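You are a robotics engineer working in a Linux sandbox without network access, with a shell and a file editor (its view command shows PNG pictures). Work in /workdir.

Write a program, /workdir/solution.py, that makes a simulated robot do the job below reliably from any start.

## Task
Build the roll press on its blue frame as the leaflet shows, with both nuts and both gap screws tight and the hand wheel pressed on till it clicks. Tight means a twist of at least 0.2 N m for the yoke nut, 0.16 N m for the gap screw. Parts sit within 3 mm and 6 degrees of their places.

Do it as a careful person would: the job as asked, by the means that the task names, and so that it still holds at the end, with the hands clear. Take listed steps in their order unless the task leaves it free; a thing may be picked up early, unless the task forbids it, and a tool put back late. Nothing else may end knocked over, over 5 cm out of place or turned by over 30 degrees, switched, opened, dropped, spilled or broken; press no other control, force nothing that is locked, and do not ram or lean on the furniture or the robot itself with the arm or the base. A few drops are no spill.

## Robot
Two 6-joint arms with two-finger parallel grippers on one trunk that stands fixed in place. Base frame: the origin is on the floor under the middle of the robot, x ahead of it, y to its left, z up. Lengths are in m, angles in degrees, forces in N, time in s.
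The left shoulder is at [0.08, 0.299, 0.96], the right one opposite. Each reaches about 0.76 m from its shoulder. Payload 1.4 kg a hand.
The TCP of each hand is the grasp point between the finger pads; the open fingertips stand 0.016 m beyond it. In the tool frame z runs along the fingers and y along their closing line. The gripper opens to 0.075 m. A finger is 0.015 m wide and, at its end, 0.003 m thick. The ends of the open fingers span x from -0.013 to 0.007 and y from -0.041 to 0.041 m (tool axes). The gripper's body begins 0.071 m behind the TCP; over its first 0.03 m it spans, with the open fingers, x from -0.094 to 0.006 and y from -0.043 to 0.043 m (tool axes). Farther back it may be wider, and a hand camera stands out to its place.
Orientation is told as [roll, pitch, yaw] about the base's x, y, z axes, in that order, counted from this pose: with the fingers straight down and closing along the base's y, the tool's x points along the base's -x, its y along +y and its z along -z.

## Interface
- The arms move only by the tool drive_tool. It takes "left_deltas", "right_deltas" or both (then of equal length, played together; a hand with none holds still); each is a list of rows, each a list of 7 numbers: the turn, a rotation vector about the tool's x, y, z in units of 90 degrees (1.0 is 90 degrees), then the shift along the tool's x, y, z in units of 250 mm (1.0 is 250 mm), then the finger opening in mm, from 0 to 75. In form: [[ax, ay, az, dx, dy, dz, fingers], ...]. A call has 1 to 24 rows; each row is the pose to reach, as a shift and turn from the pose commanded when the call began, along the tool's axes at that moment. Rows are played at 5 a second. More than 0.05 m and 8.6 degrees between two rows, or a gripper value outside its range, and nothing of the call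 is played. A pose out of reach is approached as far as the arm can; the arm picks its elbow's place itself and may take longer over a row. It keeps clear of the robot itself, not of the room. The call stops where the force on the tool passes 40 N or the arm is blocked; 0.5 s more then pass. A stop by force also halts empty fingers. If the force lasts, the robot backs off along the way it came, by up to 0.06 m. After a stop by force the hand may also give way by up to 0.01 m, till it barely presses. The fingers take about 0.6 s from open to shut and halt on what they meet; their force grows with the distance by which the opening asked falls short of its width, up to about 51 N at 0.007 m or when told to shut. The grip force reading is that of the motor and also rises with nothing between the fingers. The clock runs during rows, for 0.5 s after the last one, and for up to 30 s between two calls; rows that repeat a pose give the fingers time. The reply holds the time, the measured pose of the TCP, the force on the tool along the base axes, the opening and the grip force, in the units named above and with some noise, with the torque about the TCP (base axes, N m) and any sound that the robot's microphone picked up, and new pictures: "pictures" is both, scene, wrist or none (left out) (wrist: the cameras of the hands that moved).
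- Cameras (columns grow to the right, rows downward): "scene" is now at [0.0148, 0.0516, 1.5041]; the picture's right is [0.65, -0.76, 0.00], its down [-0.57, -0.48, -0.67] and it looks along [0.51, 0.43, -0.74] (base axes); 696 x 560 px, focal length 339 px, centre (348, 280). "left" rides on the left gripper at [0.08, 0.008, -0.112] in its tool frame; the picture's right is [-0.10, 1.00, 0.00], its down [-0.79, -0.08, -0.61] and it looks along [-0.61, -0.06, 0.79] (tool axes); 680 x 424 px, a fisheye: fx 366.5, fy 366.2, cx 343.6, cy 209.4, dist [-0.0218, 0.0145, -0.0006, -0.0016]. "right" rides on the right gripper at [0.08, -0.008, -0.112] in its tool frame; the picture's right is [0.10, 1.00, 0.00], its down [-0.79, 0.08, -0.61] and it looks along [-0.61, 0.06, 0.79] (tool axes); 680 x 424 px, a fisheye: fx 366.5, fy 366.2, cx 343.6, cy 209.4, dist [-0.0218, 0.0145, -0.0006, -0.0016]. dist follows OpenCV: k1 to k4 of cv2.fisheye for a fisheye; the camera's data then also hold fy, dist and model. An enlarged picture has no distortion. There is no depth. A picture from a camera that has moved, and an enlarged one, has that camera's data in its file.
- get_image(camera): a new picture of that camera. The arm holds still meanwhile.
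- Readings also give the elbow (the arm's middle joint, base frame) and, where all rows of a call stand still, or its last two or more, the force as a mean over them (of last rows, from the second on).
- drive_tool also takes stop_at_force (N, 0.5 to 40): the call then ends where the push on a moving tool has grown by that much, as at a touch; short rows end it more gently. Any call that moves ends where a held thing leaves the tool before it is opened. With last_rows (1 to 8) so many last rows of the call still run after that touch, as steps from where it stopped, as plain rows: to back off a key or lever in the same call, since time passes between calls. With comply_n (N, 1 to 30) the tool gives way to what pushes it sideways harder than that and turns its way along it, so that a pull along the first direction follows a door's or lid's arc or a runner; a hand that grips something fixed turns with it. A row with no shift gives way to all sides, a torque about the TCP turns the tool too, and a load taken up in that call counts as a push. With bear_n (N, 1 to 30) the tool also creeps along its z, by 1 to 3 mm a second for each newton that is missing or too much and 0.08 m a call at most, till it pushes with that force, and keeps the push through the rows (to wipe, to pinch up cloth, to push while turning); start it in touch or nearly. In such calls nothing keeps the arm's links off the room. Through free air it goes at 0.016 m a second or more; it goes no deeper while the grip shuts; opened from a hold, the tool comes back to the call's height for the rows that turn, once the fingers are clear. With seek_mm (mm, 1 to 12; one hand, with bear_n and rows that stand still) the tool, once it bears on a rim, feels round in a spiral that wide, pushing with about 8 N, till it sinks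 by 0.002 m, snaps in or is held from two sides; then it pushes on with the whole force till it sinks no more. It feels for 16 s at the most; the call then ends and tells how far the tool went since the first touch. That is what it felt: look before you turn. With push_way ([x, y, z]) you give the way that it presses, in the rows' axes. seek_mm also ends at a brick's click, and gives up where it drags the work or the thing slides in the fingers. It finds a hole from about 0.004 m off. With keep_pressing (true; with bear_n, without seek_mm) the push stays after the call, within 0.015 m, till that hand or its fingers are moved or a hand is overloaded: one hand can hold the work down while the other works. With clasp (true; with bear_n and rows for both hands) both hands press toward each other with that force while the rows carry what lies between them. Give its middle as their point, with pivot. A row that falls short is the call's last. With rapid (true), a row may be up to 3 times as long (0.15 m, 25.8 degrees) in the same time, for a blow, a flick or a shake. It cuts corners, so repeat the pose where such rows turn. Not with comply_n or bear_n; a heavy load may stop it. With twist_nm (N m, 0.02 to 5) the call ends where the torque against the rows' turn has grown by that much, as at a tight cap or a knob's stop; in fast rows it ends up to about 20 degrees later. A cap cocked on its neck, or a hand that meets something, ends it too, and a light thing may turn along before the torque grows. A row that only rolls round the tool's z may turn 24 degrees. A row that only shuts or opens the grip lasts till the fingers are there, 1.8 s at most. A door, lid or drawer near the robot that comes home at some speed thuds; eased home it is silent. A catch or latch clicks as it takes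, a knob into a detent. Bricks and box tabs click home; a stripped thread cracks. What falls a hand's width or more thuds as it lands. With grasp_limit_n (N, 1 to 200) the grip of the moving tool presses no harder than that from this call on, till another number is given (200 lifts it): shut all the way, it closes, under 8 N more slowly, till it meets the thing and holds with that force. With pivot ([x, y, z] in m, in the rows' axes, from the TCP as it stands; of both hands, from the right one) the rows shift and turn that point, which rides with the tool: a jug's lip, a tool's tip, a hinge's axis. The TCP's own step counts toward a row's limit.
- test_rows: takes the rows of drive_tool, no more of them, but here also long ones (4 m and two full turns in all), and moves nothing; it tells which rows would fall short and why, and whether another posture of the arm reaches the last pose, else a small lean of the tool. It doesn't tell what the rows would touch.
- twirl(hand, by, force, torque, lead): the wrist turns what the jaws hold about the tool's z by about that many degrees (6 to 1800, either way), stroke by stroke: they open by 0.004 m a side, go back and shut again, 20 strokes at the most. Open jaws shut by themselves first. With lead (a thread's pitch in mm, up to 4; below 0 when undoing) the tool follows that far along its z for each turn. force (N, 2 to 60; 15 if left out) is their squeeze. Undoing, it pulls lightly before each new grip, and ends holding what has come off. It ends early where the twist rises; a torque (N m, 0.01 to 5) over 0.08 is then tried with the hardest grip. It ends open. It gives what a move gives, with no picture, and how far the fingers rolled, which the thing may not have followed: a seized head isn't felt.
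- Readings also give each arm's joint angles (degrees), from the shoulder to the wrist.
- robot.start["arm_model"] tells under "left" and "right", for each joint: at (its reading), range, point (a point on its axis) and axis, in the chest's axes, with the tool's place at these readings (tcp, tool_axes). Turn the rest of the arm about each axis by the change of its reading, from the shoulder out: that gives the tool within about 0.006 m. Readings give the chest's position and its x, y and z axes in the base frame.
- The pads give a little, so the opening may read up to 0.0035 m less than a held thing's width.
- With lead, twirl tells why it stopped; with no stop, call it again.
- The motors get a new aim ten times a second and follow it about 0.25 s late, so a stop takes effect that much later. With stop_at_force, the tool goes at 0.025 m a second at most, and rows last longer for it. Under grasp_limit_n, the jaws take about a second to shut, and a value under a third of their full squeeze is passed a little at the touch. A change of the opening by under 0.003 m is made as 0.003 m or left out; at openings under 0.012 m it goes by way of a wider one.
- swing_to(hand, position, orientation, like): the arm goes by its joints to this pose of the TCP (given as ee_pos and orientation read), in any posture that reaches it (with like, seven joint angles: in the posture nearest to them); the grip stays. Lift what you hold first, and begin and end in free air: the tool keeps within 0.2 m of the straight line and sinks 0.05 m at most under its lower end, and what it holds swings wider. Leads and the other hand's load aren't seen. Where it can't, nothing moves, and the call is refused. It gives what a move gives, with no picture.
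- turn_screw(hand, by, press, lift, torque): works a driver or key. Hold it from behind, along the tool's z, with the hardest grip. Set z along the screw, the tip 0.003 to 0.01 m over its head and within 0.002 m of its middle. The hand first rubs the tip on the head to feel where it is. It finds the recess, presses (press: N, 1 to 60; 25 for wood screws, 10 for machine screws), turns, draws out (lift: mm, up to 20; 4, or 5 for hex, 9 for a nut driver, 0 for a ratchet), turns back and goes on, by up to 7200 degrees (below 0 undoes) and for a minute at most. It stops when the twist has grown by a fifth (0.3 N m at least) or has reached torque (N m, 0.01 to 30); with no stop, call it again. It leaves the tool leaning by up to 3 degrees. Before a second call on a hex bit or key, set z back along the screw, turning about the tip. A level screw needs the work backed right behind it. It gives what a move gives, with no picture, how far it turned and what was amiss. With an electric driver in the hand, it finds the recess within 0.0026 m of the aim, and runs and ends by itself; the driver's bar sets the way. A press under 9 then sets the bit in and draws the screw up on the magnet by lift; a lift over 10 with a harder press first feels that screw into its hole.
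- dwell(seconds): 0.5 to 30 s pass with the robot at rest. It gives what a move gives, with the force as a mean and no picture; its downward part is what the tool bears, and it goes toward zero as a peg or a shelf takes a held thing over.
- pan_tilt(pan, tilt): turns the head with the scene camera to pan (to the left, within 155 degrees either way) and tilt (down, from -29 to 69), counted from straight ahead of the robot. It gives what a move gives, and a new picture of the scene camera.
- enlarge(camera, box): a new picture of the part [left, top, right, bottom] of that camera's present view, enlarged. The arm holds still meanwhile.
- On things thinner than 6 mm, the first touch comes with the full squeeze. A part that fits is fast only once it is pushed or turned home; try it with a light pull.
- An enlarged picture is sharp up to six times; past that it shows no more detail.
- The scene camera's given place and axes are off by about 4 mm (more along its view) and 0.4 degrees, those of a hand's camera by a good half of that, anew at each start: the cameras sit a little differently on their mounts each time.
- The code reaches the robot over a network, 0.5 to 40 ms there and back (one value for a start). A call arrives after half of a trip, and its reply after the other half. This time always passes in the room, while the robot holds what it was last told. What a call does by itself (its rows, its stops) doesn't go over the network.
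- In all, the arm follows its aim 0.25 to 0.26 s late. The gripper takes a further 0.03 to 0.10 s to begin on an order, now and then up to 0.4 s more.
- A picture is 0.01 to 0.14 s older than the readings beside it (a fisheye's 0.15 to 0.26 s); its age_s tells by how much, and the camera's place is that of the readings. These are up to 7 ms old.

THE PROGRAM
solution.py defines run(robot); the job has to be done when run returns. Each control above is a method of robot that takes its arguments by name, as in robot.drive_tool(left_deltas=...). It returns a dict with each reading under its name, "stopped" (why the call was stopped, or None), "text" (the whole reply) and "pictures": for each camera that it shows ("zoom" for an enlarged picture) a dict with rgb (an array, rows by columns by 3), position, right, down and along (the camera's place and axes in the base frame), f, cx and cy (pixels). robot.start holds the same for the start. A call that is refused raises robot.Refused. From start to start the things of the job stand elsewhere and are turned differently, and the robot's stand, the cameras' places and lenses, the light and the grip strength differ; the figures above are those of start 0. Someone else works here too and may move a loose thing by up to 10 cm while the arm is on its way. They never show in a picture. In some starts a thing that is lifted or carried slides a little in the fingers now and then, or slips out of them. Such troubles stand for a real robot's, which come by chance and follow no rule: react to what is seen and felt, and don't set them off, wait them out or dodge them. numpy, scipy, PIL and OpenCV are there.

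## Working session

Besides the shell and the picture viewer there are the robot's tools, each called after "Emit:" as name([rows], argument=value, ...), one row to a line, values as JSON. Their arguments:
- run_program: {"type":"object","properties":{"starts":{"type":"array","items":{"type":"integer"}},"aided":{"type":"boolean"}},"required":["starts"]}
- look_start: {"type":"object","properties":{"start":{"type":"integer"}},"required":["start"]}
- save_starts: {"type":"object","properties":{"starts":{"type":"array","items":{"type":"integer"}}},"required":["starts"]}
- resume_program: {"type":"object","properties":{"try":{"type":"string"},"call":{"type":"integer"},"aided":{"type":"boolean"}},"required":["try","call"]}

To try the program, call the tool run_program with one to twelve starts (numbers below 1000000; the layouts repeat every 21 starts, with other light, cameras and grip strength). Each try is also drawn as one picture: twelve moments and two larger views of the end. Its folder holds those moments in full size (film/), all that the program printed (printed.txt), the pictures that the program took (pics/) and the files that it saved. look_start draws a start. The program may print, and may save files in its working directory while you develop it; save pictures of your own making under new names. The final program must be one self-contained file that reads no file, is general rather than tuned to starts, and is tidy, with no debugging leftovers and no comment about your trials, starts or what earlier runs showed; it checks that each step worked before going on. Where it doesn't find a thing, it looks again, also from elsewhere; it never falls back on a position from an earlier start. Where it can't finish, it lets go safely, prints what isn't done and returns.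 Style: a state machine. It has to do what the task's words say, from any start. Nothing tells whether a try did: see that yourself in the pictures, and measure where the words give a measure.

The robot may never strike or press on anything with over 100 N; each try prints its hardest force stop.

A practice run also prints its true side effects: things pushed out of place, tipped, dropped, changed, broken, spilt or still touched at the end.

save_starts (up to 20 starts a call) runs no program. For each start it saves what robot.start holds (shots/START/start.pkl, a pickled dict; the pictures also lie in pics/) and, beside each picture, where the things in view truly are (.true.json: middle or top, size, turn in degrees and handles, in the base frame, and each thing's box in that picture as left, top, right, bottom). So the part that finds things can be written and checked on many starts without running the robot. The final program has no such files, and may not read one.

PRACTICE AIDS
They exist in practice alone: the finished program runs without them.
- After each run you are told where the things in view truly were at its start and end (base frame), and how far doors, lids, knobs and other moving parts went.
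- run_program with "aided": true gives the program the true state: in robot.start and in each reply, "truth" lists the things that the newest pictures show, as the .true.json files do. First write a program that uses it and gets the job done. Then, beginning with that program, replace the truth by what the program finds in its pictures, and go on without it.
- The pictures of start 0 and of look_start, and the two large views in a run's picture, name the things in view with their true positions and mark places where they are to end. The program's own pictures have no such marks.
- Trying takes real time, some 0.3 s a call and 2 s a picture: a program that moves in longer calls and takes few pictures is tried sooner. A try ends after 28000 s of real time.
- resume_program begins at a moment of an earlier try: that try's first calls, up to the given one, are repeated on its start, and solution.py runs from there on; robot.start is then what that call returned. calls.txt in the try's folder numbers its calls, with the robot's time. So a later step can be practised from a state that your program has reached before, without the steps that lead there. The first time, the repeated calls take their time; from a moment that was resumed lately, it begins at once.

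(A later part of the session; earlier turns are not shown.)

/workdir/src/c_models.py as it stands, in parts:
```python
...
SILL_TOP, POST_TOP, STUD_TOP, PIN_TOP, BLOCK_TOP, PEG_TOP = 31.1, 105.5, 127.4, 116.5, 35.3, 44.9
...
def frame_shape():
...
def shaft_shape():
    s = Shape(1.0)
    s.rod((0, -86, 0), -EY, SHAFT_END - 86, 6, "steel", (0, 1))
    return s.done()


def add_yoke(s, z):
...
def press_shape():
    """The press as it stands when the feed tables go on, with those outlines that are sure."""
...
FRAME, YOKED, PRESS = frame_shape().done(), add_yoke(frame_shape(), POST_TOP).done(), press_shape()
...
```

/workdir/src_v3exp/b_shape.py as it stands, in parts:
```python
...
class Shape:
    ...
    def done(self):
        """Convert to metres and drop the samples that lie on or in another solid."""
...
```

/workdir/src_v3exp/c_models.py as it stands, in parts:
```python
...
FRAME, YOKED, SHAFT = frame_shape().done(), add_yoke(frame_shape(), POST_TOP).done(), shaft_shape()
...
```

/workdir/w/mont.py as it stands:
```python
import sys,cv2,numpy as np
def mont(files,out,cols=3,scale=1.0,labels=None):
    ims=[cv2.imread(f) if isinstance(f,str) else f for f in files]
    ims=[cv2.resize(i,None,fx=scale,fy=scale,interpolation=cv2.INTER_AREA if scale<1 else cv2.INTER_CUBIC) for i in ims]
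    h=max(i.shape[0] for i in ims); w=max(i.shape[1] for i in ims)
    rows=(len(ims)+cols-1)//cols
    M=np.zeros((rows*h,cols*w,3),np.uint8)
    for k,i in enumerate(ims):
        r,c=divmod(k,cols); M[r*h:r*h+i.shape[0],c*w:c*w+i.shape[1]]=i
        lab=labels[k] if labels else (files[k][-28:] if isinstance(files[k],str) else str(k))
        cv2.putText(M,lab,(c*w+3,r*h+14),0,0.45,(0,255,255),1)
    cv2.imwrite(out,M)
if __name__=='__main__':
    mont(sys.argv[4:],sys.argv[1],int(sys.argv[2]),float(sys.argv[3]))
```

```bash
cd /workdir && sed -n 420,740p src/j_job.py
```

```text
        step /= way @ J @ step
        return step, J @ step

    def advance(self, rise, push=None):
        """Move the held part in or out, up to this rise; with a push, it may meet something."""
        arm, way = self.move.arm, self.move.seat.way
        options = {} if push is None else dict(push=pushing(push * way), free=False)
        arm.follow([arm.angles() + (self.rise() - rise) * self.lead()[0]], **options)

    def align(self, shift):
        """Creep to where an advance leads the part into its guides, until a picture confirms the place."""
        arm, seat = self.move.arm, self.move.seat
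        lever = {YOKE: 70, LOWER_ROLL: 40, UPPER_ROLL: 40, WHEEL: 27}.get(seat.kind, 20)
        for _ in range(4):
            if self.rise() < seat.entry + 2 * MM:
                self.advance(seat.entry + STANDOFF)
            arm.anchor()
            self.sight_frame()
            line = self.lead()[1]
            start = shift - STANDOFF * line
            T, point = shifted(self.tool_for(seat.entry), start), seat.tip(seat.entry) + start
            weights = tolerance(0.7 * MM, 4 * MM, 0.7 / lever, unit(line), seat.T[:3, :3] @ seat.kind.spin[3:])
            if norm(weights @ arm.miss(T, point)) < 1:
                return
            miss = arm.settle(T, point, weights, 6)
        if miss > 5:
            raise Trouble(f"the {seat.name} cannot be lined up")

    def depth(self):
        """How far the held part is in its guides, allowing for the bending of the arm under its push."""
        arm, seat = self.move.arm, self.move.seat
        push = max(0.0, -(arm.force + arm.weight * EZ) @ seat.way)
        return seat.entry - self.rise() - push * (seat.way @ arm.slopes(arm.angles())[:3]) ** 2 @ (2 / RIGIDITY)

    def dive(self):
        """Lead the part into its guides; tells whether it went in."""
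        arm, seat = self.move.arm, self.move.seat
        if seat.kind in (NUT, SCREW, WHEEL):
            self.advance(seat.entry - 7 * MM, 2.5)
            self.sight_press(arm, seat, arm.held(), 3 * MM)
            note("dive", offset(self), (seat.entry - self.rise()) / MM, self.move.arm.force)  # DEV
            return seat.entry - self.rise() > (3 if seat.kind is WHEEL else 1.3) * MM
        for push in (0, 2.5, 5):
            self.advance(seat.entry - 7 * MM, push)
            note("dive", offset(self), self.depth() / MM, self.move.arm.force)  # DEV
            if self.depth() > min(4 * MM, max(2.5 * MM, seat.entry - self.move.release)):
                return True
        return False

    def feelers(self):
        """The shifts with which the part is tried in its guides, one after the other."""
        way = self.move.seat.way
        far = unit(np.cross(way, self.move.arm.tool()[:3, 1]))
        return FEELERS @ [far, np.cross(far, way)]

    def sight_anew(self):
        """Draw the part back to where it is well seen, and see how it lies in the fingers."""
        self.move.arm.go(self.tool_for(self.move.seat.approach))
        self.sight_held()
        self.revise()

    def insert(self):
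        arm, seat = self.move.arm, self.move.seat
        arm.go(self.tool_for(seat.entry + STANDOFF + 2 * MM))
        for tries, shift in enumerate(self.feelers()):
            if tries % 3 == 1:
                self.advance(seat.entry + STANDOFF)
                if not self.sight_held() and tries > 1:
                    self.sight_anew()
                    arm.go(self.tool_for(seat.entry + STANDOFF + 2 * MM))
                self.revise()
            self.align(shift)
            if self.dive():
                return self.start_thread if seat.kind in THREADED else self.press_on if seat.kind is WHEEL else self.lower
        raise Trouble(f"the {seat.name} does not go in")

    def line_up(self, rise, shift):
        """Creep sideways until a table at this rise is in line with the shoulder and its seat, and square to that."""
        arm, seat = self.move.arm, self.move.seat
        weights = tolerance(10 * MM, 0.5 * MM, 1 * DEG, arm.across(), arm.across())
        arm.settle(shifted(self.tool_for(rise), shift), seat.tip(rise) + shift, weights, 2)

    def sweep(self, shift):
        """Draw a table outward over the tops of its pins under a light push; tells whether it has sunk onto them.
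        While shoulder, elbow and wrist all slide, even a stretched arm keeps close to its aim."""
        arm, seat = self.move.arm, self.move.seat
        out, tip = np.cross(arm.across(), EZ), seat.tip(seat.entry) + shift
        steps = shift + SWEEP[:, :2] @ [out, EZ] * MM
        route = np.array([arm.reaching(shifted(self.tool_for(seat.entry), step), tip) for step in steps])
        arm.anchor()
        arm.follow(np.linspace(arm.angles(), route[0], 3 + int(abs(self.rise() - seat.entry) / (12 * MM)))[1:])
        self.sight_frame()
        self.line_up(seat.entry + SWEEP[0, 1] * MM, steps[0] * (1, 1, 0))
        note("lined", offset(self), arm.q[2] / DEG)  # DEV
        route = np.array([arm.reaching(shifted(self.tool_for(seat.entry), step), tip) for step in steps])
        route[:, [0, 4, 5]] = arm.angles()[[0, 4, 5]]
        pushes = SWEEP[1:, 2:] * np.r_[-EZ, np.cross(tip - arm.tool(route[-1])[:3, 3], -EZ)]
        for aims in np.split(arm.leading(route, pushes)[2], [11, 14]):
            arm.send([*aims, aims[-1]])
            note("  swept", offset(self), arm.q[2] / DEG, arm.force)  # DEV
            depth, beyond = seat.entry - self.rise(), (arm.held() - seat.T)[:3, 3] @ out - shift @ out
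            if arm.stopped or depth > 3 * MM or beyond > 2.5 * MM:
                break
        self.sight_press(arm, seat, arm.held(), 3 * MM)
        note("dive", offset(self), (seat.entry - self.rise()) / MM, self.move.arm.force)  # DEV
        return seat.entry - self.rise() > 2 * MM and norm((arm.held() - seat.T)[:2, 3]) < 3.5 * MM

    def slide_on(self):
        """Put a table on its pins."""
        seat = self.move.seat
        for tries, shift in enumerate(self.feelers()):
            if tries % 4 == 3:
                self.sight_anew()
            if tries % 4 == 3 or tries == 0:
                self.line_up(seat.approach, np.zeros(3))
            if self.sweep(shift):
                return self.release
        raise Trouble(f"the {seat.name} does not go on its pins")

    def lower(self):
        move = self.move
        if self.rise() > move.release + 1.5 * MM:
            move.arm.go(self.tool_for(move.release - 1 * MM), stride=6 * MM, free=False)
        note("lowered", offset(self), move.release / MM, move.arm.force)  # DEV
        return self.release

    def press_on(self):
        """Slide the wheel along its shaft, then push harder and harder until it clicks."""
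        arm, seat = self.move.arm, self.move.seat
        arm.heard = ""
        for push in (3, 8, 20, 26, 32, 37):
            force = push * seat.way
            route = np.vstack([arm.angles(), arm.line(self.tool_for(max(0.0, self.rise() - 12 * MM)), 5 * MM)])
            aims = arm.leading(route, np.r_[force, np.cross((arm.held() - arm.tool())[:3, 3], force)])[2]
            arm.send([*aims] + [aims[-1]] * 3)
            note("push", push, offset(self), arm.force, arm.width / MM)  # DEV
            if "snap" in arm.heard or "click" in arm.heard:
                arm.send([arm.resting(arm.angles())] * 3)
                return self.release
        raise Trouble("the hand wheel does not click")

    def release(self):
        move = self.move
        arm, seat = move.arm, move.seat
        away, above = self.tool_for(seat.approach), self.tool_for(seat.entry + 7 * MM)
        arm.unload()
        arm.grip(move.grip.loose)
        if seat.kind is TABLE:
            for _ in range(4):
                if (above - arm.tool())[2, 3] > 6 * MM:
                    arm.go(above, free=False)
            arm.grip(40 * MM if (above - arm.tool())[2, 3] < 6 * MM else move.grip.loose)
        arm.go(away)
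        return self.complete if seat.kind is WHEEL else self.inspect

    def looks_at_seat(self):
        """Pictures of the seat, each with what hides things in it and the share of an outline that counts as seen:
        from where the hand is, from the head, then from other sides."""
        arm, seat = self.busy or self.move.arm, self.move.seat
        middle = apply(seat.T, seat.kind.shape.middle)
        yield self.sight_press(arm, seat, seat.T, 3 * MM), self.blockers(arm), 0.3
        self.park()
        yield self.close_up(around(middle, 0.1, (-0.03, 0.05))), self.blockers(), 0.6
        for turn in (25, -25):
            T = vantage(arm, middle, self.bench.solids(), turn, 5, 0.3)
            if T is not None:
                self.travel(arm, T)
                yield self.sight_press(arm, seat, seat.T, 10 * MM), self.blockers(arm), 0.3

    def inspect(self):
        """See that the part is in its seat. One that is stuck on its way there is taken anew."""
        seat, rises, self.height = self.move.seat, [], None
        for view, blockers, least in self.looks_at_seat():
            fit = view and fit_in_guides(view, seat, blockers)
            if fit and fit.share > least:
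                rises.append(seat.rise(fit.T))
                if seat.kind in THREADED:
                    self.height = rises[-1]
                    return self.reach_knob
                if rises[-1] < 2.5 * MM and seat.kind is not WHEEL:
                    return self.complete
        self.troubles.append(f"the {seat.name} is not in its place")
        if not rises:
            return self.survey
        self.bench.parts.append(Part(seat.kind, seat.at(np.median(rises))))
        return self.choose

    def complete(self):
        seat = self.seats.pop(0)
        self.bench.press.append((seat.kind.shape, seat.T))
        self.move = self.winding = self.height = None
        self.troubles, self.failed = [], []
        return self.choose

    # ---- turning nuts and screws

    def start_thread(self):
        """The first stroke, made with the grip that brought the part."""
        move = self.move
        arm, seat, route = move.arm, move.seat, [move.arm.angles()] * 2
        for turn in np.arange(5, 101, 5) * DEG:
            T = turned(arm.tool(), seat.T[:3, 3], -turn * EZ)
            q, room = arm.solve(T)
            cramped = room < 8 * DEG or gap(hand_shape(arm.hand, move.grip.wide), T, self.bench.solids()) < 3 * MM
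            if room < 0 or turn > FIRST_STROKE and cramped:
                break
            route.append(q)
        note("first stroke", 5 * len(route) - 10)  # DEV
        self.height = self.rise()
        arm.unload()
        arm.follow(paced(arm, route, STROKE_TURN, STROKE_PACE), pushing(3 * seat.way), False)
        arm.grip(move.grip.wide)
        arm.go(shifted(arm.tool(), 25 * MM * EZ))
        return self.reach_knob

    def sight_knob(self):
        """Measure how far the nut or screw has still to go, from where the line of sight to it meets its axis."""
        arm, seat = self.winding.arm, self.winding.seat
        kind, T = seat.kind, seat.at(self.height)
        self.sight_press(arm, seat, T, 4 * MM)
        view = arm.look(around(T[:3, 3], 0.02, (-0.005, kind.shape.high[2] + 0.005)), 70)
        fit = search_pose(kind.shape, T, spread((0.7, 0.7, 2), (0.3, 0.3, 10)), view, self.blockers(arm), 3 * MM, kind.spins)
        knob = apply(fit.T, kind.shape.high * EZ)
        sight = knob - view.T[:3, 3]
        if fit.share > 0.3:
            self.height = max(0.0, seat.rise(shifted(fit.T, sight * ((T[:3, 3] - knob)[:2] @ sight[:2]) / (sight[:2] @ sight[:2]))))
        note("knob", round(fit.share, 2), pose_step(seat.T, fit.T) / UNITS, self.height / MM)  # DEV

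    def reach_knob(self):
        seat = self.seats[0]
        w = self.winding = self.winding or best_winding(self.arms, seat, self.bench.solids())
        note("winding", w.arm.hand, w.grip.T[:3, 2], w.grip.pad / MM, w.low / DEG, w.high / DEG)  # DEV
        w.arm.opening = w.grip.wide
        self.bench.press.append((seat.kind.shape, seat.at(self.height)))
        try:
            self.travel(w.arm, w.tool(w.high, self.height + 25 * MM))
        finally:
            self.bench.press.pop()
        self.sight_knob()
        w.arm.go(w.tool(w.high, self.height))
        return self.wind

    def twist(self):
        """The torque with which the hand turns the part."""
        arm = self.winding.arm
        return (arm.torque + np.cross((arm.tool() - self.winding.seat.T)[:3, 3], arm.force))[2]

    def close_in(self, bearing, within):
        """Bring the open fingers round the middle of the knob."""
        w = self.winding
        T = w.tool(bearing, self.height)
        w.arm.anchor()
        if w.arm.settle(T, apply(T, w.grip.pad), tolerance(within, within, 4 * DEG, EZ), 6) > 2:
            raise Trouble(f"the fingers do not get round the {w.seat.name}")

    def stroke(self):
        """Forth with a light grip, which slides once the part is down, and back with open fingers.
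        Tells whether the part held against it."""
        w = self.winding
        arm, light = w.arm, w.grip.width - 4.5 * MM
        self.close_in(w.high, 2.5 * MM)
        arm.follow(w.arc(w.low, self.height), free=False, opening=light)
        empty, firm = arm.width < light + 1.2 * MM, arm.stopped or self.twist() > FREE_TWIST
        note("stroke", (inv(w.tool(w.low, self.height)) @ arm.tool())[:3, 3] / MM, arm.force, round(self.twist(), 2), arm.width / MM)  # DEV
        if arm.stopped or empty:
            arm.grip(w.grip.wide)
            arm.anchor()
            if self.height > NEARLY_DOWN or not firm:
                raise Trouble(f"the fingers lose the {w.seat.name}")
        self.height = max(0.0, self.height - PITCH * (w.high - w.low) / (2 * np.pi))
        arm.follow(w.arc(w.high, self.height), opening=w.grip.wide)
        return firm

    def wind(self):
        """Some strokes, then a look at how far the part has come."""
        w, before = self.winding, self.height
        strokes = int(np.clip((before + 1 * MM) / PITCH * 2 * np.pi / (w.high - w.low), 2, 6))
        firm = any(self.stroke() and self.height < NEARLY_DOWN for _ in range(strokes))
        self.sight_knob()
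        stalled = before - self.height < 0.2 * MM
        if self.height < NEARLY_DOWN and (firm or stalled):
            return self.tighten
        if stalled:
            raise Trouble(f"the {w.seat.name} does not go down")
        if before - self.height > 1 * MM:
            self.troubles = self.troubles[:-1]
        return self.wind

    def tighten(self):
        """Small steps with the hardest grip, until it slides or the twist is well past the one asked for."""
        w = self.winding
        arm, seat = w.arm, w.seat
        bearing = min(w.high, (w.low + w.high) / 2 + 20 * DEG)
        arm.follow(w.arc(bearing, self.height))
        self.close_in(bearing, 1.5 * MM)
        arm.grip(0)
        route = np.array([arm.solve(turned(arm.tool(), seat.T[:3, 3], -turn * DEG * EZ))[0] for turn in np.arange(0, 36, 2)])
        twists = [0.0, 0.0]
        for aim in arm.leading(route)[2]:
            arm.send([aim] * 2)
            twists.append(self.twist() - DRAG)
            if arm.stopped or min(twists[-2:]) > 2 * TIGHT[seat.kind] or len(twists) > 7 and max(twists) < FREE_TWIST:
                break
        note("twists", np.array(twists))  # DEV
        arm.send([arm.resting(arm.angles())] * 2)
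        arm.grip(w.grip.wide)
        self.sight_knob()
        arm.go(shifted(arm.tool(), 25 * MM * EZ))
        if sorted(twists)[-2] < TIGHT[seat.kind] + 0.03:
            raise Trouble(f"the {seat.name} is not tight")
        if self.height > NEARLY_DOWN:
            raise Trouble(f"the {seat.name} binds before it is down")
        return self.complete


def run(robot):
    if develop(robot):  # DEV
        return  # DEV
    job = Job(robot)
    job.run(job.begin)
```

```bash
cd /workdir && cat src/f_arm.py
```

```text
# ---------------------------------------------------------------- moving an arm

class Trouble(Exception):
    """A step did not work."""


FRICTION = np.array([0.42, 0.34, 0.1, 0.85, 0.88, 0.9]) * DEG  # how far each joint trails its aim, unloaded
FRICTION_RISE = np.array([0.12, 0.117, 0.155, 0.33, 0.33, 0.33]) * DEG  # and how much farther for each N m
MASSES = [(1, (0, 0, 0.13), 1.47), (2, (0.12, 0, 0.054), 0.98), (3, (0.055, 0, 0), 0.47), (4, (0.03, 0, 0), 0.4),
          (5, (0.09, 0, -0.005), 0.75)]  # link, place on it, kg
STIFFNESS = np.array([80.0, 80, 80, 10, 10, 10])  # of the motors, N m per radian
RIGIDITY = np.array([1500.0, 1500, 1500, 400, 200, 200])  # of the links, whose bending no reading shows
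PLAY = 0.21 * DEG  # half of the first joint's backlash, which no reading shows either
SCATTER = np.array([0.2, 0.25, 0.2, 0.2, 0.15, 0.15]) * DEG  # of a joint's smallest moves
STRAIGHTEST = FOREARM_BEND + 10 * DEG
USUAL = np.array([0, 27, 94, 61, 90, 0]) * DEG
JOINT = np.eye(6)
ELBOW = np.array([0, -0.5, 1, -0.5, 0, 0])  # the joints' step that draws the hand in toward the shoulder

# What the pictures teach about an arm: where its base stands, the errors of its joint readings, the error
# of its camera's mount, a rest that changes with the posture, and where the first joint lies in its backlash.
BASE, OFFSETS, LENS, LOCAL, SLACK = slice(0, 3), slice(3, 9), slice(9, 15), slice(15, 21), 21
DOUBTS = np.r_[[8 * MM] * 3, np.array([1.5, 1.5, 1.5, 4, 3, 3]) * DEG, [2.5 * MM] * 3, [0.3 * DEG] * 3,
               [1.2 * MM] * 3, [0.2 * DEG] * 3, 0.15 * DEG]


class Load:
    """A part in a hand: its width between the fingers, and its pose as the hand camera sees it."""

    def __init__(self, kind, width, seen):
        self.kind, self.width, self.seen = kind, width, seen


class Arm:
    """One arm in the press frame's coordinates. It aims past each joint's friction, and learns its own errors."""

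    def __init__(self, robot, hand):
        self.robot, self.hand, self.base = robot, hand, np.eye(4)
        self.lens = View(robot.start["pictures"][hand])
        self.mount = inv(read_pose(robot.start, hand)) @ self.lens.told
        self.state, self.doubt = np.zeros(len(DOUBTS)), np.diag(DOUBTS ** 2)
        self.q, self.sag = read_joints(robot.start, hand), np.zeros(6)
        self.aim, self.aim_known = forward(hand, self.q), False
        self.opening, self.load, self.weight, self.centre = 75 * MM, None, 0.0, np.zeros(3)
        self.trims = np.zeros((2, 6))  # what the friction differs by, for rising and for falling angles
        self.bend = self.q[2]  # the angle that the elbow was last led to
        self.heard, self.trail = "", []  # the sounds so far, and the joint angles that it has lately passed through
        self.note(robot.start)

    # ---- where it is

    def stand(self, base):
        """Set where the robot stands. The readings are made to fit best in the usual posture, whatever the joints' errors."""
        self.base = base
        mix = np.eye(len(DOUBTS))
        mix[BASE, OFFSETS] = -self.slopes(USUAL)[:3]
        self.doubt = mix @ np.diag(DOUBTS ** 2) @ mix.T

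    def angles(self, state=None):
        return self.q + self.sag + (self.state if state is None else state)[SLACK] * JOINT[0]

    def tool(self, q=None, state=None):
        q, x = self.angles(state) if q is None else q, self.state if state is None else state
        return shifted(step_pose(self.base @ forward(self.hand, q + x[OFFSETS]), x[LOCAL]), x[BASE])

    def eye(self, state=None):
        """The camera's pose in tool axes."""
        return step_pose(self.mount, (self.state if state is None else state)[LENS])

    def camera(self, state=None):
        return self.tool(state=state) @ self.eye(state)

    def solve(self, T):
        """The joint angles for a tool pose or for many, and how far they keep from their limits (below 0: out of reach)."""
        x = self.state
        q, span = inverse(self.hand, inv(self.base) @ step_pose(shifted(T, -x[BASE]), -x[LOCAL]))
        q = q - x[OFFSETS]
        room = np.minimum(q - JOINT_RANGE[:, 0], JOINT_RANGE[:, 1] - q).min(-1)
        return q, np.min([room, 0.75 * (q[..., 2] - STRAIGHTEST), 100 * (UPPER_ARM + FOREARM - 1 * MM - span)], 0)

    def reaching(self, T, point):
        """The joint angles for a tool pose that is leant outward about a point as far as the arm's reach requires."""
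        q, room = self.solve(np.array([turned(T, point, -lean * DEG * self.across()) for lean in np.arange(0, 2.5, 0.1)]))
        return q[np.argmax(np.r_[room[:-1], 1] > 0)]

    def across(self):
        """The level direction at a right angle to the arm, to its left."""
        return self.slopes(self.q)[3:, 1]

    def stretch(self):
        """From 0 for a well bent elbow to 1 for a nearly straight one."""
        return float(ramp(-self.q[2], -55 * DEG, -30 * DEG))

    def slopes(self, q, point=None):
        """How a point of the tool and the tool's axes move with the joints, in the frame's axes."""
        J = np.kron(np.eye(2), self.base[:3, :3]) @ jacobian(self.hand, q + self.state[OFFSETS])
        if point is not None:
            J[:3] -= skew(point - self.tool(q)[:3, 3]) @ J[3:]
        return J

    def effort(self, q, push=0.0):
        """The joints' torques for the load in the hand and for a push (force and torque) of the tool."""
        lift = self.weight * EZ
        return self.slopes(q).T @ (np.r_[lift, np.cross(self.tool(q)[:3, :3] @ self.centre, lift)] + push)

    def friction(self, q, push=0.0):
        frames, axes = links(self.hand, q + self.state[OFFSETS])
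        torques = self.effort(q, push)
        for link, place, mass in MASSES:
            for j in range(link + 1):
                torques[j] += np.cross(apply(frames[link], place) - frames[j][:3, 3], 9.81 * mass * EZ) @ axes[j]
        return FRICTION + FRICTION_RISE * np.abs(torques) + (self.trims[0] - self.trims[1]) / 2

    def note(self, reply, way=()):
        """Take in a reply; `way` lists the first joint's angles on the way there."""
        q = read_joints(reply, self.hand)
        turns = np.diff([self.q[0], *way, q[0]])
        keep = np.ones(len(DOUBTS))
        keep[LOCAL] = np.exp(-norm(q - self.q))
        self.state = self.state * keep
        for turn in turns:
            slack = self.state[SLACK]
            self.state[SLACK] = np.clip(slack - turn, min(slack, -PLAY), max(slack, PLAY))
        if np.abs(turns[-3:]).max() > 1.5 * DEG:
            self.state[SLACK] *= 0.3
        keep[SLACK] = np.exp(-(np.abs(turns).sum() / (0.8 * DEG)) ** 2)
        self.doubt = self.doubt * np.outer(keep, keep) + np.diag((1 - keep ** 2) * DOUBTS ** 2)
        self.q, self.sag, self.width = q, -self.effort(q) / RIGIDITY, reply[self.hand + "_grip_width"]
        self.force = self.base[:3, :3] @ reply.get(self.hand + "_mean force", reply[self.hand + "_ft_force"])
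        self.torque = self.base[:3, :3] @ reply[self.hand + "_ft_torque"]
        self.stopped, self.moving = reply.get("stopped"), True
        self.trail = self.trail[-200:] + [q]
        self.heard += str(reply.get("heard", ""))
        if self.stopped:
            self.aim, self.aim_known = forward(self.hand, q), False
        if self.load and (self.width < 3 * MM or "left the tool" in str(self.stopped)):
            self.unload()
            raise Trouble("a part slipped out of the fingers")
        if self.load and self.width < self.load.width - 6 * MM:
            self.load.width = self.width
            raise Trouble("a part turned in the fingers")

    # ---- what it holds

    def take(self, kind, hold):
        """The fingers have shut on a part, with the tool at `hold` in the part's axes."""
        self.load = Load(kind, self.width, inv(hold @ self.eye()))
        self.weight, self.centre = kind.weight, apply(inv(hold), kind.centre)

    def unload(self):
        self.load, self.weight = None, 0.0

    def hold(self):
        return inv(self.eye() @ self.load.seen)

    def held(self):
        return self.camera() @ self.load.seen

    # ---- moving

    def swing(self, q):
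        """Go by the robot's own path."""
        T = forward(self.hand, q)
        reply = self.robot.swing_to(hand=self.hand, position=T[:3, 3].tolist(), orientation=told_orientation(T))
        self.aim, self.aim_known, self.bend = T, True, q[2]
        self.note(reply)

    def anchor(self):
        """Where the motors' aim is in doubt, as after a stop, set it anew."""
        if not self.aim_known:
            self.swing(self.resting(self.angles()))

    def wait(self):
        before = self.tool()
        self.note(self.robot.dwell(seconds=0.5))
        self.moving = norm((self.tool() - before)[:3, 3]) > 1.5 * MM
        trace("wait", self, drift=pose_step(before, self.tool()))  # DEV

    def send(self, aims, way=(), opening=None, **options):
        """Play aims for the motors, one a row; rows are added where they lie too far apart. The fingers move first."""
        last, rows = self.aim, [] if opening is None else [self.aim]
        self.opening = self.opening if opening is None else opening
        for q in aims:
            step = pose_step(last, forward(self.hand, q))
            n = int(max(np.linalg.norm(step.reshape(2, 3), axis=1) / (48 * MM, 8.4 * DEG))) + 1
            rows += [step_pose(last, step * (i + 1) / n) for i in range(n)]
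            last = rows[-1]
        for chunk in np.array_split(range(len(rows)), (len(rows) + 23) // 24):
            steps = [pose_step(self.aim, rows[i]) for i in chunk]
            deltas = [np.r_[step[3:] / (90 * DEG), step[:3] / 0.25, self.opening / MM].tolist() for step in steps]
            self.aim = rows[chunk[-1]]
            self.note(self.robot.drive_tool(**{self.hand + "_deltas": deltas}, **options), way)
            way = ()
            if self.stopped:
                break

    def resting(self, q):
        """The aim under which the joints stay at these angles. Friction bears part of a heavy load."""
        effort = self.effort(q)
        borne = 0.5 * ramp(self.weight, 4, 6) * np.sign(effort) * self.friction(q) * (0, 1, 1, 1, 0, 0)
        return self.aiming(q, 0) - borne

    def aiming(self, q, way, push=0.0):
        """The aim under which the joints, each moving its way, come to these angles."""
        return q + self.effort(q) / RIGIDITY + self.effort(q, push) / STIFFNESS + self.trims.mean(0) + way * self.friction(q, push)

    def leading(self, route, push=0.0):
        """For the steps of a route: which way each joint goes, the motors' angles, and the aims that bring them there."""
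        steps = np.diff(route, axis=0)
        ways = np.sign(steps) * (np.abs(steps) > 0.01 * DEG) * (np.ptp(route, axis=0) > 0.04 * DEG)
        for before, way in zip(ways, ways[1:]):
            way[way == 0] = before[way == 0]
        motors = route[1:] + np.where(ways[:, :1] == 0, -self.state[SLACK], ways[:, :1] * PLAY) * JOINT[0]
        return ways, motors, np.array([self.aiming(*row) for row in zip(motors, ways, np.broadcast_to(push, ways.shape))])

    def follow(self, route, push=0.0, free=True, **options):
        """Lead the joints through these angles, as near as the elbow allows, and leave them free of strain.
        A free move refines the trims. A stretched elbow slips easily; where it is to rest, it keeps its aim."""
        route = np.vstack([self.angles(), route])
        route[1:] += np.maximum(STRAIGHTEST - route[1:, 2:3], 0) * ELBOW
        self.bend = route[-1, 2] if np.ptp(route[:, 2]) > 0 else self.bend
        slip = self.stretch() * np.clip(route[-1, 2] - self.bend, -2 * DEG, 2 * DEG) * JOINT[2]
        ways, motors, aims = self.leading(route, push)
        if len(aims) > 1:
            aims = [aims[0] - route[1] + route[0], *aims, aims[-1]]
        trail = self.trail
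        self.send([*aims, aims[-1], self.resting(motors[-1])] - slip, motors[:-1, 0], **options)
        if not self.stopped:
            self.trail = trail + list(route[1:-1]) + [self.q]
        if free and not self.stopped and np.abs(self.angles() - route[-1]).max() > 2 * DEG:
            self.wait()
        trace("follow", self, route=route, ways=ways, push=push, trims=self.trims.copy())  # DEV
        if free and not self.stopped and np.abs(self.angles() - route[-1]).max() > (3.5 + 3 * self.stretch()) * DEG:
            self.aim_known = False
            self.anchor()
        elif free and not self.stopped:
            stuck = np.abs(self.angles() - route[0]) < 0.04 * DEG
            short = np.clip(motors[-1] - self.q - self.sag, -0.5 * DEG, 0.5 * DEG)
            change = (0.5 * short + 0.05 * DEG * stuck * ways[-1]) * (1 if len(ways) == 1 else 0.5)
            self.trims = np.clip(self.trims + change * np.array([ways[-1] > 0, ways[-1] < 0]), -1.2 * DEG, 1.2 * DEG)

    def line(self, T, stride=12 * MM):
        """The joint angles along the straight way to a pose."""
        start = self.tool()
        step = pose_step(start, T)
        n = int(max(norm(step[:3]) / stride, norm(step[3:]) / (4 * DEG))) + 1
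        return [self.solve(step_pose(start, step * (i + 1) / n))[0] for i in range(n)]

    def go(self, T, stride=12 * MM, **options):
        self.follow(self.line(T, stride), **options)

    def miss(self, T, point):
        """The shift of a point that rides with the tool (given at the goal), and the turn, that are left to do."""
        D = T @ inv(self.tool())
        return np.r_[point - apply(inv(D), point), rotvec(D[:3, :3])]

    def settle(self, T, point, weights, tries=8):
        """Creep up on a pose until the weighted miss is under 1 (after so many tries, a little more will do),
        and tell the miss that is left. Each move scatters, so few joints take part."""
        for moves in range(tries + 5):
            error = weights @ self.miss(T, point)
            if norm(error) < (1 if moves < tries else 1.6) or moves == tries + 4:
                trace("settled", self, miss=self.miss(T, point), size=norm(error), tries=moves)  # DEV
                return norm(error)
            q = self.angles()
            J, stretched = weights @ self.slopes(q, point), 0.7 * DEG * self.stretch() * JOINT[2]
            choices = []
            for code in range(1, 64):
                part = (code >> np.arange(6)) % 2 > 0
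                step = np.zeros(6)
                step[part] = np.linalg.lstsq(J[:, part], error, rcond=None)[0]
                scatter = (J[:, part] * (SCATTER + stretched + 0.1 * np.abs(step))[part]) ** 2
                choices.append((norm(error - J @ step) ** 2 + 0.15 * scatter.sum(), code, step))
            self.follow([q + min(choices)[2]])

    def grip(self, opening, **options):
        self.opening = float(np.clip(opening, 0, 75 * MM))
        row = [0.0] * 6 + [self.opening / MM]
        self.note(self.robot.drive_tool(**{self.hand + "_deltas": [row] * 2}, **options))
        trace("grip", self)  # DEV

    # ---- looking

    def picture(self, points, least):
        extent = self.lens.extent
        uv = np.zeros((1, 2)) if points is None else np.clip(self.lens.at(self.camera()).project(points), 0, extent)
        if points is None or np.ptp(uv[:, 0]) > 0.9 * extent[0]:
            return View(self.robot.get_image(camera=self.hand)["pictures"][self.hand], self.camera())
        half = np.clip(np.ptp(uv, axis=0).max(), least, extent[1] - 4) / 2
        middle = np.clip((uv.min(0) + uv.max(0)) / 2, half, extent - half)
        box = np.r_[middle - half, middle + half].astype(int).tolist()
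        return View(self.robot.enlarge(camera=self.hand, box=box)["pictures"]["zoom"], self.camera())

    def look(self, points=None, least=110):
        """A picture of the hand camera at rest: all of it, or enlarged to the part that holds the points."""
        for _ in range(3):
            if self.moving:
                self.wait()
        return self.picture(points, least)

    def locate(self, view, shape, T, doubt, blockers, search, least, guesses=()):
        """Fit a thing that stands near the pose T; a good fit also improves the arm's calibration.
        The thing's own doubt grows where it is found unlikely far from T."""
        def apparent(state):
            return view.T @ inv(self.camera(state)) @ T

        def slopes(state):
            at = apparent(state)
            return np.array([pose_step(at, apparent(state + 1e-6 * e)) for e in np.eye(len(state))]).T * 1e6

        H = slopes(self.state)
        prior = np.linalg.inv(H @ self.doubt @ H.T + doubt)
        fit = search_pose(shape, T, prior, view, blockers, search, guesses)
        if fit.share < least:
            return fit
        step = pose_step(T, fit.T)
        noise = doubt * max(1, step @ prior @ step / 15) ** 2 + np.linalg.inv(fit.info - prior + spread(100, 100)) + np.linalg.inv(spread(0.15, 0.03))
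        state = self.state
        for _ in range(3):
            H = slopes(state)
            surprise = np.linalg.solve(H @ self.doubt @ H.T + noise, pose_step(apparent(state), fit.T) + H @ (state - self.state))
            state = self.state + self.doubt @ H.T @ surprise
        trace("locate", self, share=fit.share, step=pose_step(T, fit.T), chi=surprise @ (H @ self.doubt @ H.T + noise) @ surprise)  # DEV
        self.doubt = self.doubt - self.doubt @ H.T @ np.linalg.solve(H @ self.doubt @ H.T + noise, H @ self.doubt)
        self.state = state
        fit.T = self.camera() @ inv(view.T) @ fit.T
        view.T = self.camera()
        return fit
```

```bash
cd /workdir && cat src/c_models.py && cat w/t91.py
```

```text
# ---------------------------------------------------------------- the press and its parts
# Frame axes: x from its front to its back, y toward the gears, z up from the bench. Sizes in mm.

STAND_Y, STUD_X, BLOCK_X = 66.0, 25.6, 46.0
SILL_TOP, POST_TOP, STUD_TOP, PIN_TOP, BLOCK_TOP, PEG_TOP = 31.1, 105.5, 127.4, 116.5, 35.3, 44.9
HALF_HIGH, DOUBLE_HIGH, YOKE_HIGH, NUT_HIGH, SCREW_HIGH, KNOB_FOOT = 18.0, 34.3, 12.0, 18.0, 53.0, 39.3
SHAFT_END, HUB_SEAT, HUB_END, TEETH = 102.0, 81.5, 32.8, 17


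def mirrored(a, b):
    return [(a, b), (-b, -a)]


def polygon(n, r, centre=(0, 0)):
    a = np.arange(n) * 2 * np.pi / n
    return np.c_[np.cos(a), np.sin(a)] * r + centre


def frame_shape():
    s = Shape(2.5)
    s.box((-69.2, 69.2), (-104.7, 104.7), (0, 12.9), "blue", 1.9)
    for y in mirrored(57, 75):
        s.box((-36, 36), y, (12.9, SILL_TOP), "blue", 1.8)
        for x in mirrored(15.3, 36):
            s.box(x, y, (SILL_TOP, POST_TOP), "blue", 2.6)
    for x in mirrored(35.8, 56.2):
        s.box(x, (-22, 22), (12.9, BLOCK_TOP), "blue", 2.9)
    for i in (-1, 1):
        for j in (-1, 1):
            top, r, chamfer = (PIN_TOP, 3.85, 1.6) if i == j else (STUD_TOP, 3.78, 1.05)
            s.rod((i * STUD_X, j * STAND_Y, POST_TOP), EZ, top - POST_TOP, r, "steel", (0, chamfer))
            s.rod((i * BLOCK_X, j * 11, BLOCK_TOP), EZ, PEG_TOP - BLOCK_TOP, 2.9, "steel", (0, 0.6))
            s.prism(polygon(6, 7, (i * 58, j * 93)), 12.9, 18.8, "steel")
    return s


def bearing_shape(high, groove_down):
    s = Shape(1.2)
    a, w, g = 14.95, 12.5, 7.4
    s.box((-g, g), (-w, w), (g * groove_down, high - g), "bronze", edges=False)
    for x in mirrored(g, a):
        s.box(x, (-w, w), (0, high), "bronze", edges=False)
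    for z, up, grooved, arc in ((high, 1, True, (100, 260)), (0, -1, groove_down, (-80, 80))):
        for i in (-1, 1):
            s.edge((i * a, -9, z), (i * a, 9, z), up * EZ, i * EX, 0.2, "bronze", FREE)
            for x in mirrored(8, 14.5) if grooved else [(-14.5, 14.5)]:
                s.edge((x[0], i * w, z), (x[1], i * w, z), up * EZ, i * EY, 0.6, "bronze", FREE)
            if grooved:
                s.edge((i * g, -12, z), (i * g, 12, z), up * EZ, -i * EX, 0, "bronze", FREE)
                s.ring(np.array([0, i * w, z]), EY, g + 0.2, (0, i), (-1, 0), "bronze", arc, FREE)
    for x in mirrored(a, 19.7):
        for y in mirrored(9.55, w):
            s.box(x, y, (0.1, high - 0.1), "bronze", 0.25)
    return s.done()


def roll_shape(long_end):
    s = Shape(1.6)
    s.rod((0, -35.4, 0), EY, 70.8, 16.4, "steel", (0.7, 0.7))
    for i in (-1, 1):
        s.rod((0, i * 35.4, 0), i * EY, 17.6, 9, "steel")
        s.ring(np.array([0, i * 35.5, 0]), i * EY, 9.1, (0, 1), (1, 0), "steel", owner=FREE)
        s.rod((0, i * 53, 0), i * EY, 28, 6.8, "steel")
    s.rod((0, 81, 0), EY, 9, 14.2, "black")
    tooth = np.array([(13.5, -1.4), (16, -1.4), (18.1, -0.35), (18.1, 0.35), (16, 1.4), (13.5, 1.4)])
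    for a in np.arange(TEETH) * 2 * np.pi / TEETH:
        s.prism(tooth @ rot(a * EZ)[:2, :2], 81, 90, "black", axes=(0, 2, 1))
    if long_end:
        s.rod((0, -81, 0), -EY, SHAFT_END - 81, 6, "steel", (0, 1))
    return s.done()


def shaft_shape():
    s = Shape(1.0)
    s.rod((0, -86, 0), -EY, SHAFT_END - 86, 6, "steel", (0, 1))
    return s.done()


def add_yoke(s, z):
    x, c = 35.9, 3.1
    for a, b in mirrored(54, 78):
        outline = [(-x, a + c), (c - x, a), (x - c, a), (x, a + c), (x, b - c), (x - c, b), (c - x, b), (-x, b - c)]
        s.prism(outline, z, z + YOKE_HIGH, "yellow", 0.8)
    s.box((-12.2, 12.2), (-54, 54), (z, z + YOKE_HIGH), "yellow", 0.8)
    return s


def press_shape():
    """The press as it stands when the feed tables go on, with those outlines that are sure."""
    s, top = add_yoke(frame_shape(), POST_TOP), POST_TOP + YOKE_HIGH
    for z in (SILL_TOP + HALF_HIGH, SILL_TOP + HALF_HIGH + DOUBLE_HIGH):
        s.rod((0, -35.4, z), EY, 70.8, 16.4, "steel", (0.7, 0.7))
        for i in (-1, 1):
            s.rod((0, i * 35.4, z), i * EY, 17.6, 9, "steel")
    for i in (-1, 1):
        s.rod((-i * STUD_X, i * STAND_Y, top), EZ, 6, 7.6, "bronze")
        s.rod((-i * STUD_X, i * STAND_Y, top + 6), EZ, NUT_HIGH - 6, 11.6, "bronze")
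        s.rod((0, i * STAND_Y, top), EZ, 25, 3.9, "steel")
        s.rod((0, i * STAND_Y, top + 22), EZ, 16, 16, "red", edges=False)
    return s.done()


def nut_shape():
    s = Shape(0.8)
    s.rod((0, 0, 0), EZ, 6, 7.6, "bronze", (0.4, 0))
    s.rod((0, 0, 6), EZ, NUT_HIGH - 6, 11.6, "bronze")
    s.ring(np.array([0, 0, NUT_HIGH]), EZ, 4.5, (0, 1), (-1, 0), "bronze", owner=FREE)
    return s.done()


def screw_shape():
    s = Shape(1.2)
    s.rod((0, 0, 0), EZ, KNOB_FOOT, 3.9, "steel", (0.8, 0))
    s.star((0, 0, KNOB_FOOT), EZ, SCREW_HIGH - KNOB_FOOT, 15.6, 1.65, 12, "red")
    return s.done()


def table_shape():
    s = Shape(1.5)
    s.box((-10, 10), (-20, 20), (0, 27.8), "white", 0.1)
    s.box((-20.9, 20.9), (-27, 27), (27.8, 30.8), "white", 0.2)
    for y in mirrored(24, 27):
        s.box((-20.9, 20.9), y, (30.8, 36.8), "white", 0.2)
    return s.done()


def wheel_shape():
    s = Shape(1.5)
    s.star((0, 0, 0), EY, 14, 31.2, 3, 14, "black")
    s.rod((0, 14, 0), EY, HUB_END - 14, 12, "black")
    s.rod((0, 0, 0), -EY, 1.6, 10, "steel")
    return s.done()


def block_shape(*boxes):
    s = Shape(3.0)
    for box in boxes:
        s.box(*box, "green", edges=False)
    return s.done()


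FRAME, YOKED, PRESS = frame_shape().done(), add_yoke(frame_shape(), POST_TOP).done(), press_shape()
# The green stands, about the spot on the bench under the part that they hold.
RACK = block_shape(((-36, 36), (-55, 55), (0, 5)), *[((-36, 36), y, (5, 23)) for y in mirrored(38, 50)],
                   *[(x, y, (23, 35)) for x in mirrored(10, 36) for y in mirrored(38, 50)])
SCREW_BLOCK = block_shape(((-19, 19), (-19, 19), (0, 26)))
CRADLE = block_shape(((-28, 28), (-20, 34), (0, 4)), ((-27, 27), (-7, 21), (4, 18)))
LEAFLET = block_shape(((0, 150), (-225, 225), (0, 280)))  # the room that it takes up behind the middle of its foot
CHEST_MARGIN = 22  # by which the hands keep off the robot's chest plate, which is given in its base frame
CHEST = block_shape(np.array([(-72, 154), (-408, 408), (870, 893)]) + (-CHEST_MARGIN, CHEST_MARGIN))

# Cross sections of a finger in tool axes: z, x from and to, inner and outer face beyond the half opening.
FINGER = [(16, -5, 6.8, 0, 3), (0, -20, 6.8, 0.4, 7.5), (-38, -58, 6.8, 2, 19.5), (-54, -95, 6.8, 3, 25), (-62, -95, 6.8, 3, 25.6)]


def hand_shape(hand, opening, with_camera=True):
    """The gripper in tool axes, for an opening in m."""
    return gripper_shape(hand, round(opening / MM) / 2, with_camera)


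@lru_cache(maxsize=None)
def gripper_shape(hand, h, with_camera):
    s = Shape(3.0)
    for i in (-1, 1):
        cuts = [[(x, i * (h + y), z) for x, y in ((x0, y0), (x1, y0), (x1, y1), (x0, y1))] for z, x0, x1, y0, y1 in FINGER]
        for a, b in zip(cuts, cuts[1:]):
            s.hull(a, b, "black", edges=False)
    s.box((-95, 6.8), (-44, 44), (-88, -62), "black", edges=False)
    s.box((-93, -15), (-29, 29), (-150, -88), "black", edges=False)
    s.box((-82, -6), (-38, 38), (-215, -150), "black", edges=False)
    if with_camera:
        y = 7.5 * SIDE[hand]
        s.box((-15, 75), (y - 5, y + 5), (-129, -119), "black", edges=False)
        s.prism(polygon(4, 16, (83, -124)), y - 12, y + 12, "black", edges=False, axes=(0, 2, 1))
    return s.done()
exec(open('/workdir/w/dev.py').read())
def others(bl): return [b for b in bl if b[0] not in [k.shape for k in (LOWER_ROLL,UPPER_ROLL,NUT,SCREW,YOKE)]]
def best(shape,T,info,v,bl):
    fs=[search_pose(shape,shifted(T,d*MM*EX),info,v,bl,10*MM) for d in (-5,0,5)]
    return max(fs,key=lambda f:f.merit)
if __name__=='__main__' and len(sys.argv)>1:
  ims=[]
  for a in sys.argv[1:]:
    run,ns=a.split(':')
    for n in ns.split(','):
        f=glob.glob(f'/workdir/runs/{run}/k{int(n):04d}_frame.pkl')[0]
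        shape,T,info,v,bl,search,fit=loadkept(f)
        loose=np.linalg.inv(np.linalg.inv(info)+np.linalg.inv(spread(3,0.1)))
        b=best(PRESS,T,loose,v,others(bl)); s=search_pose(PRESS,T,loose,v,others(bl),7*MM)
        print(n,'old',round(fit.share,2),(pose_step(T,fit.T)/UNITS).round(1),'best',round(b.share,2),b.count,(pose_step(T,b.T)/UNITS).round(1),'std',round(s.share,2),(pose_step(b.T,s.T)/UNITS).round(1)[:3])
        im=drawres(v,PRESS,b.T,others(bl),scale=1.4); ims.append(cv2.resize(im,None,fx=600/im.shape[0],fy=600/im.shape[0],interpolation=cv2.INTER_AREA))
  w=max(i.shape[1] for i in ims); ims=[cv2.copyMakeBorder(i,0,0,0,w-i.shape[1],0) for i in ims]; ims+=[ims[0]*0]*(len(ims)%2)
  cv2.imwrite('/workdir/w/m1.png',np.vstack([np.hstack(ims[i:i+2]) for i in range(0,len(ims),2)]))
```

```bash
cd /workdir && export OMP_NUM_THREADS=1 && python3 - <<'E'
p='src/c_models.py'; s=open(p).read()
s=s.replace("FRAME, YOKED, PRESS = frame_shape().done(), add_yoke(frame_shape(), POST_TOP).done(), press_shape()\n","FRAME, YOKED = frame_shape().done(), add_yoke(frame_shape(), POST_TOP).done()\nPRESS, SHAFT = press_shape(), shaft_shape()\n")
open(p,'w').write(s)
E
cat w/dev.py | head -80; ls runs/045_start234/ | grep frame | tail -8; ls runs/055_start234 | grep k1 | head -40
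```

```text
import glob,os,pickle,json,sys
for _f in sorted(glob.glob('/workdir/src/*.py'))+['/workdir/w/devlib.py']: exec(compile(open(_f).read(),_f,'exec'))
def note(*a): print(*[round(float(x), 3) if isinstance(x, (float, np.floating)) else x for x in a])
def replay(*a): pass
np.set_printoptions(precision=2,suppress=True,linewidth=170)
sys.path.insert(0,'/workdir/w')
from mont import mont
def loadpic(f):
    f=f[:-4] if f.endswith('.png') else f
    p=pickle.load(open(f+'.pkl','rb')) if os.path.exists(f+'.pkl') else json.load(open(f+'.json'))
    p['rgb']=cv2.imread(f+'.png')[:,:,::-1].copy(); return p
def loadkept(f):
    a=list(Loader(open(f,'rb')).load()); a[3].rgb=cv2.imdecode(a[3].rgb,1); return a
def loadck(f): return converted(Loader(open(f,'rb')).load()[0])
def draw(view,items,flip=False,scale=1,crop=None,pad=25):
    im=cv2.resize(view.rgb[:,:,::-1],None,fx=scale,fy=scale,interpolation=cv2.INTER_CUBIC).copy(); allu=[]
    for sh,T in items:
        P,_,_,col,cont,_=sh.outline(apply(inv(T),view.T[:3,3]))
        u=(view.project(apply(T,P))+.5)*scale-.5; allu.append(u)
        for q,c in zip(u,cont):
            if np.abs(q).max()<5000: cv2.circle(im,(int(q[0]*16),int(q[1]*16)),10,(0,255,0) if c else (255,0,255),-1,cv2.LINE_AA,4)
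    if crop:
        u=allu[-1]; a=np.maximum(u.min(0)-pad,0).astype(int); b=(u.max(0)+pad).astype(int); im=im[a[1]:b[1],a[0]:b[0]]
    return im[::-1,::-1].copy() if flip else im
def drawres(v,shape,T,bl,scale=2,reach=5,flip=True):
    im=cv2.resize((255*(v.rgb/255)**.75).astype(np.uint8)[:,:,::-1],None,fx=scale,fy=scale,interpolation=cv2.INTER_CUBIC).copy()
    P,uv,nr,col,con,idx=seen_edges(shape,T,v,bl); off,w=nearest_edges(v,uv,nr,col,con,reach)
    for u,n,o,k,c in zip((uv+.5)*scale-.5,nr,off,w,con):
        a=tuple((u*16).astype(int)); b=tuple(((u+n*o*scale*4)*16).astype(int))
        if k>.05: cv2.line(im,a,b,(0,0,255),1,cv2.LINE_AA,4)
        cv2.circle(im,a,20,((0,255,0) if c else (255,0,255)) if k>.05 else (255,255,0),-1,cv2.LINE_AA,4)
    return im[::-1,::-1].copy() if flip else im
k1729_frame.pkl
k1735_frame.pkl
k1738_frame.pkl
k1745_frame.pkl
k1762_frame.pkl
k1767_frame.pkl
k1772_frame.pkl
k1775_frame.pkl
k1239_frame.pkl
k1246_frame.pkl
k1249_frame.pkl
k1259_frame.pkl
k1263_frame.pkl
k1274_frame.pkl
k1278_frame.pkl
k1289_frame.pkl
k1292_frame.pkl
k1301_frame.pkl
k1304_frame.pkl
k1314_frame.pkl
k1317_frame.pkl
k1328_frame.pkl
k1331_frame.pkl
k1343_frame.pkl
k1346_frame.pkl
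k1358_frame.pkl
k1362_frame.pkl
k1372_frame.pkl
```

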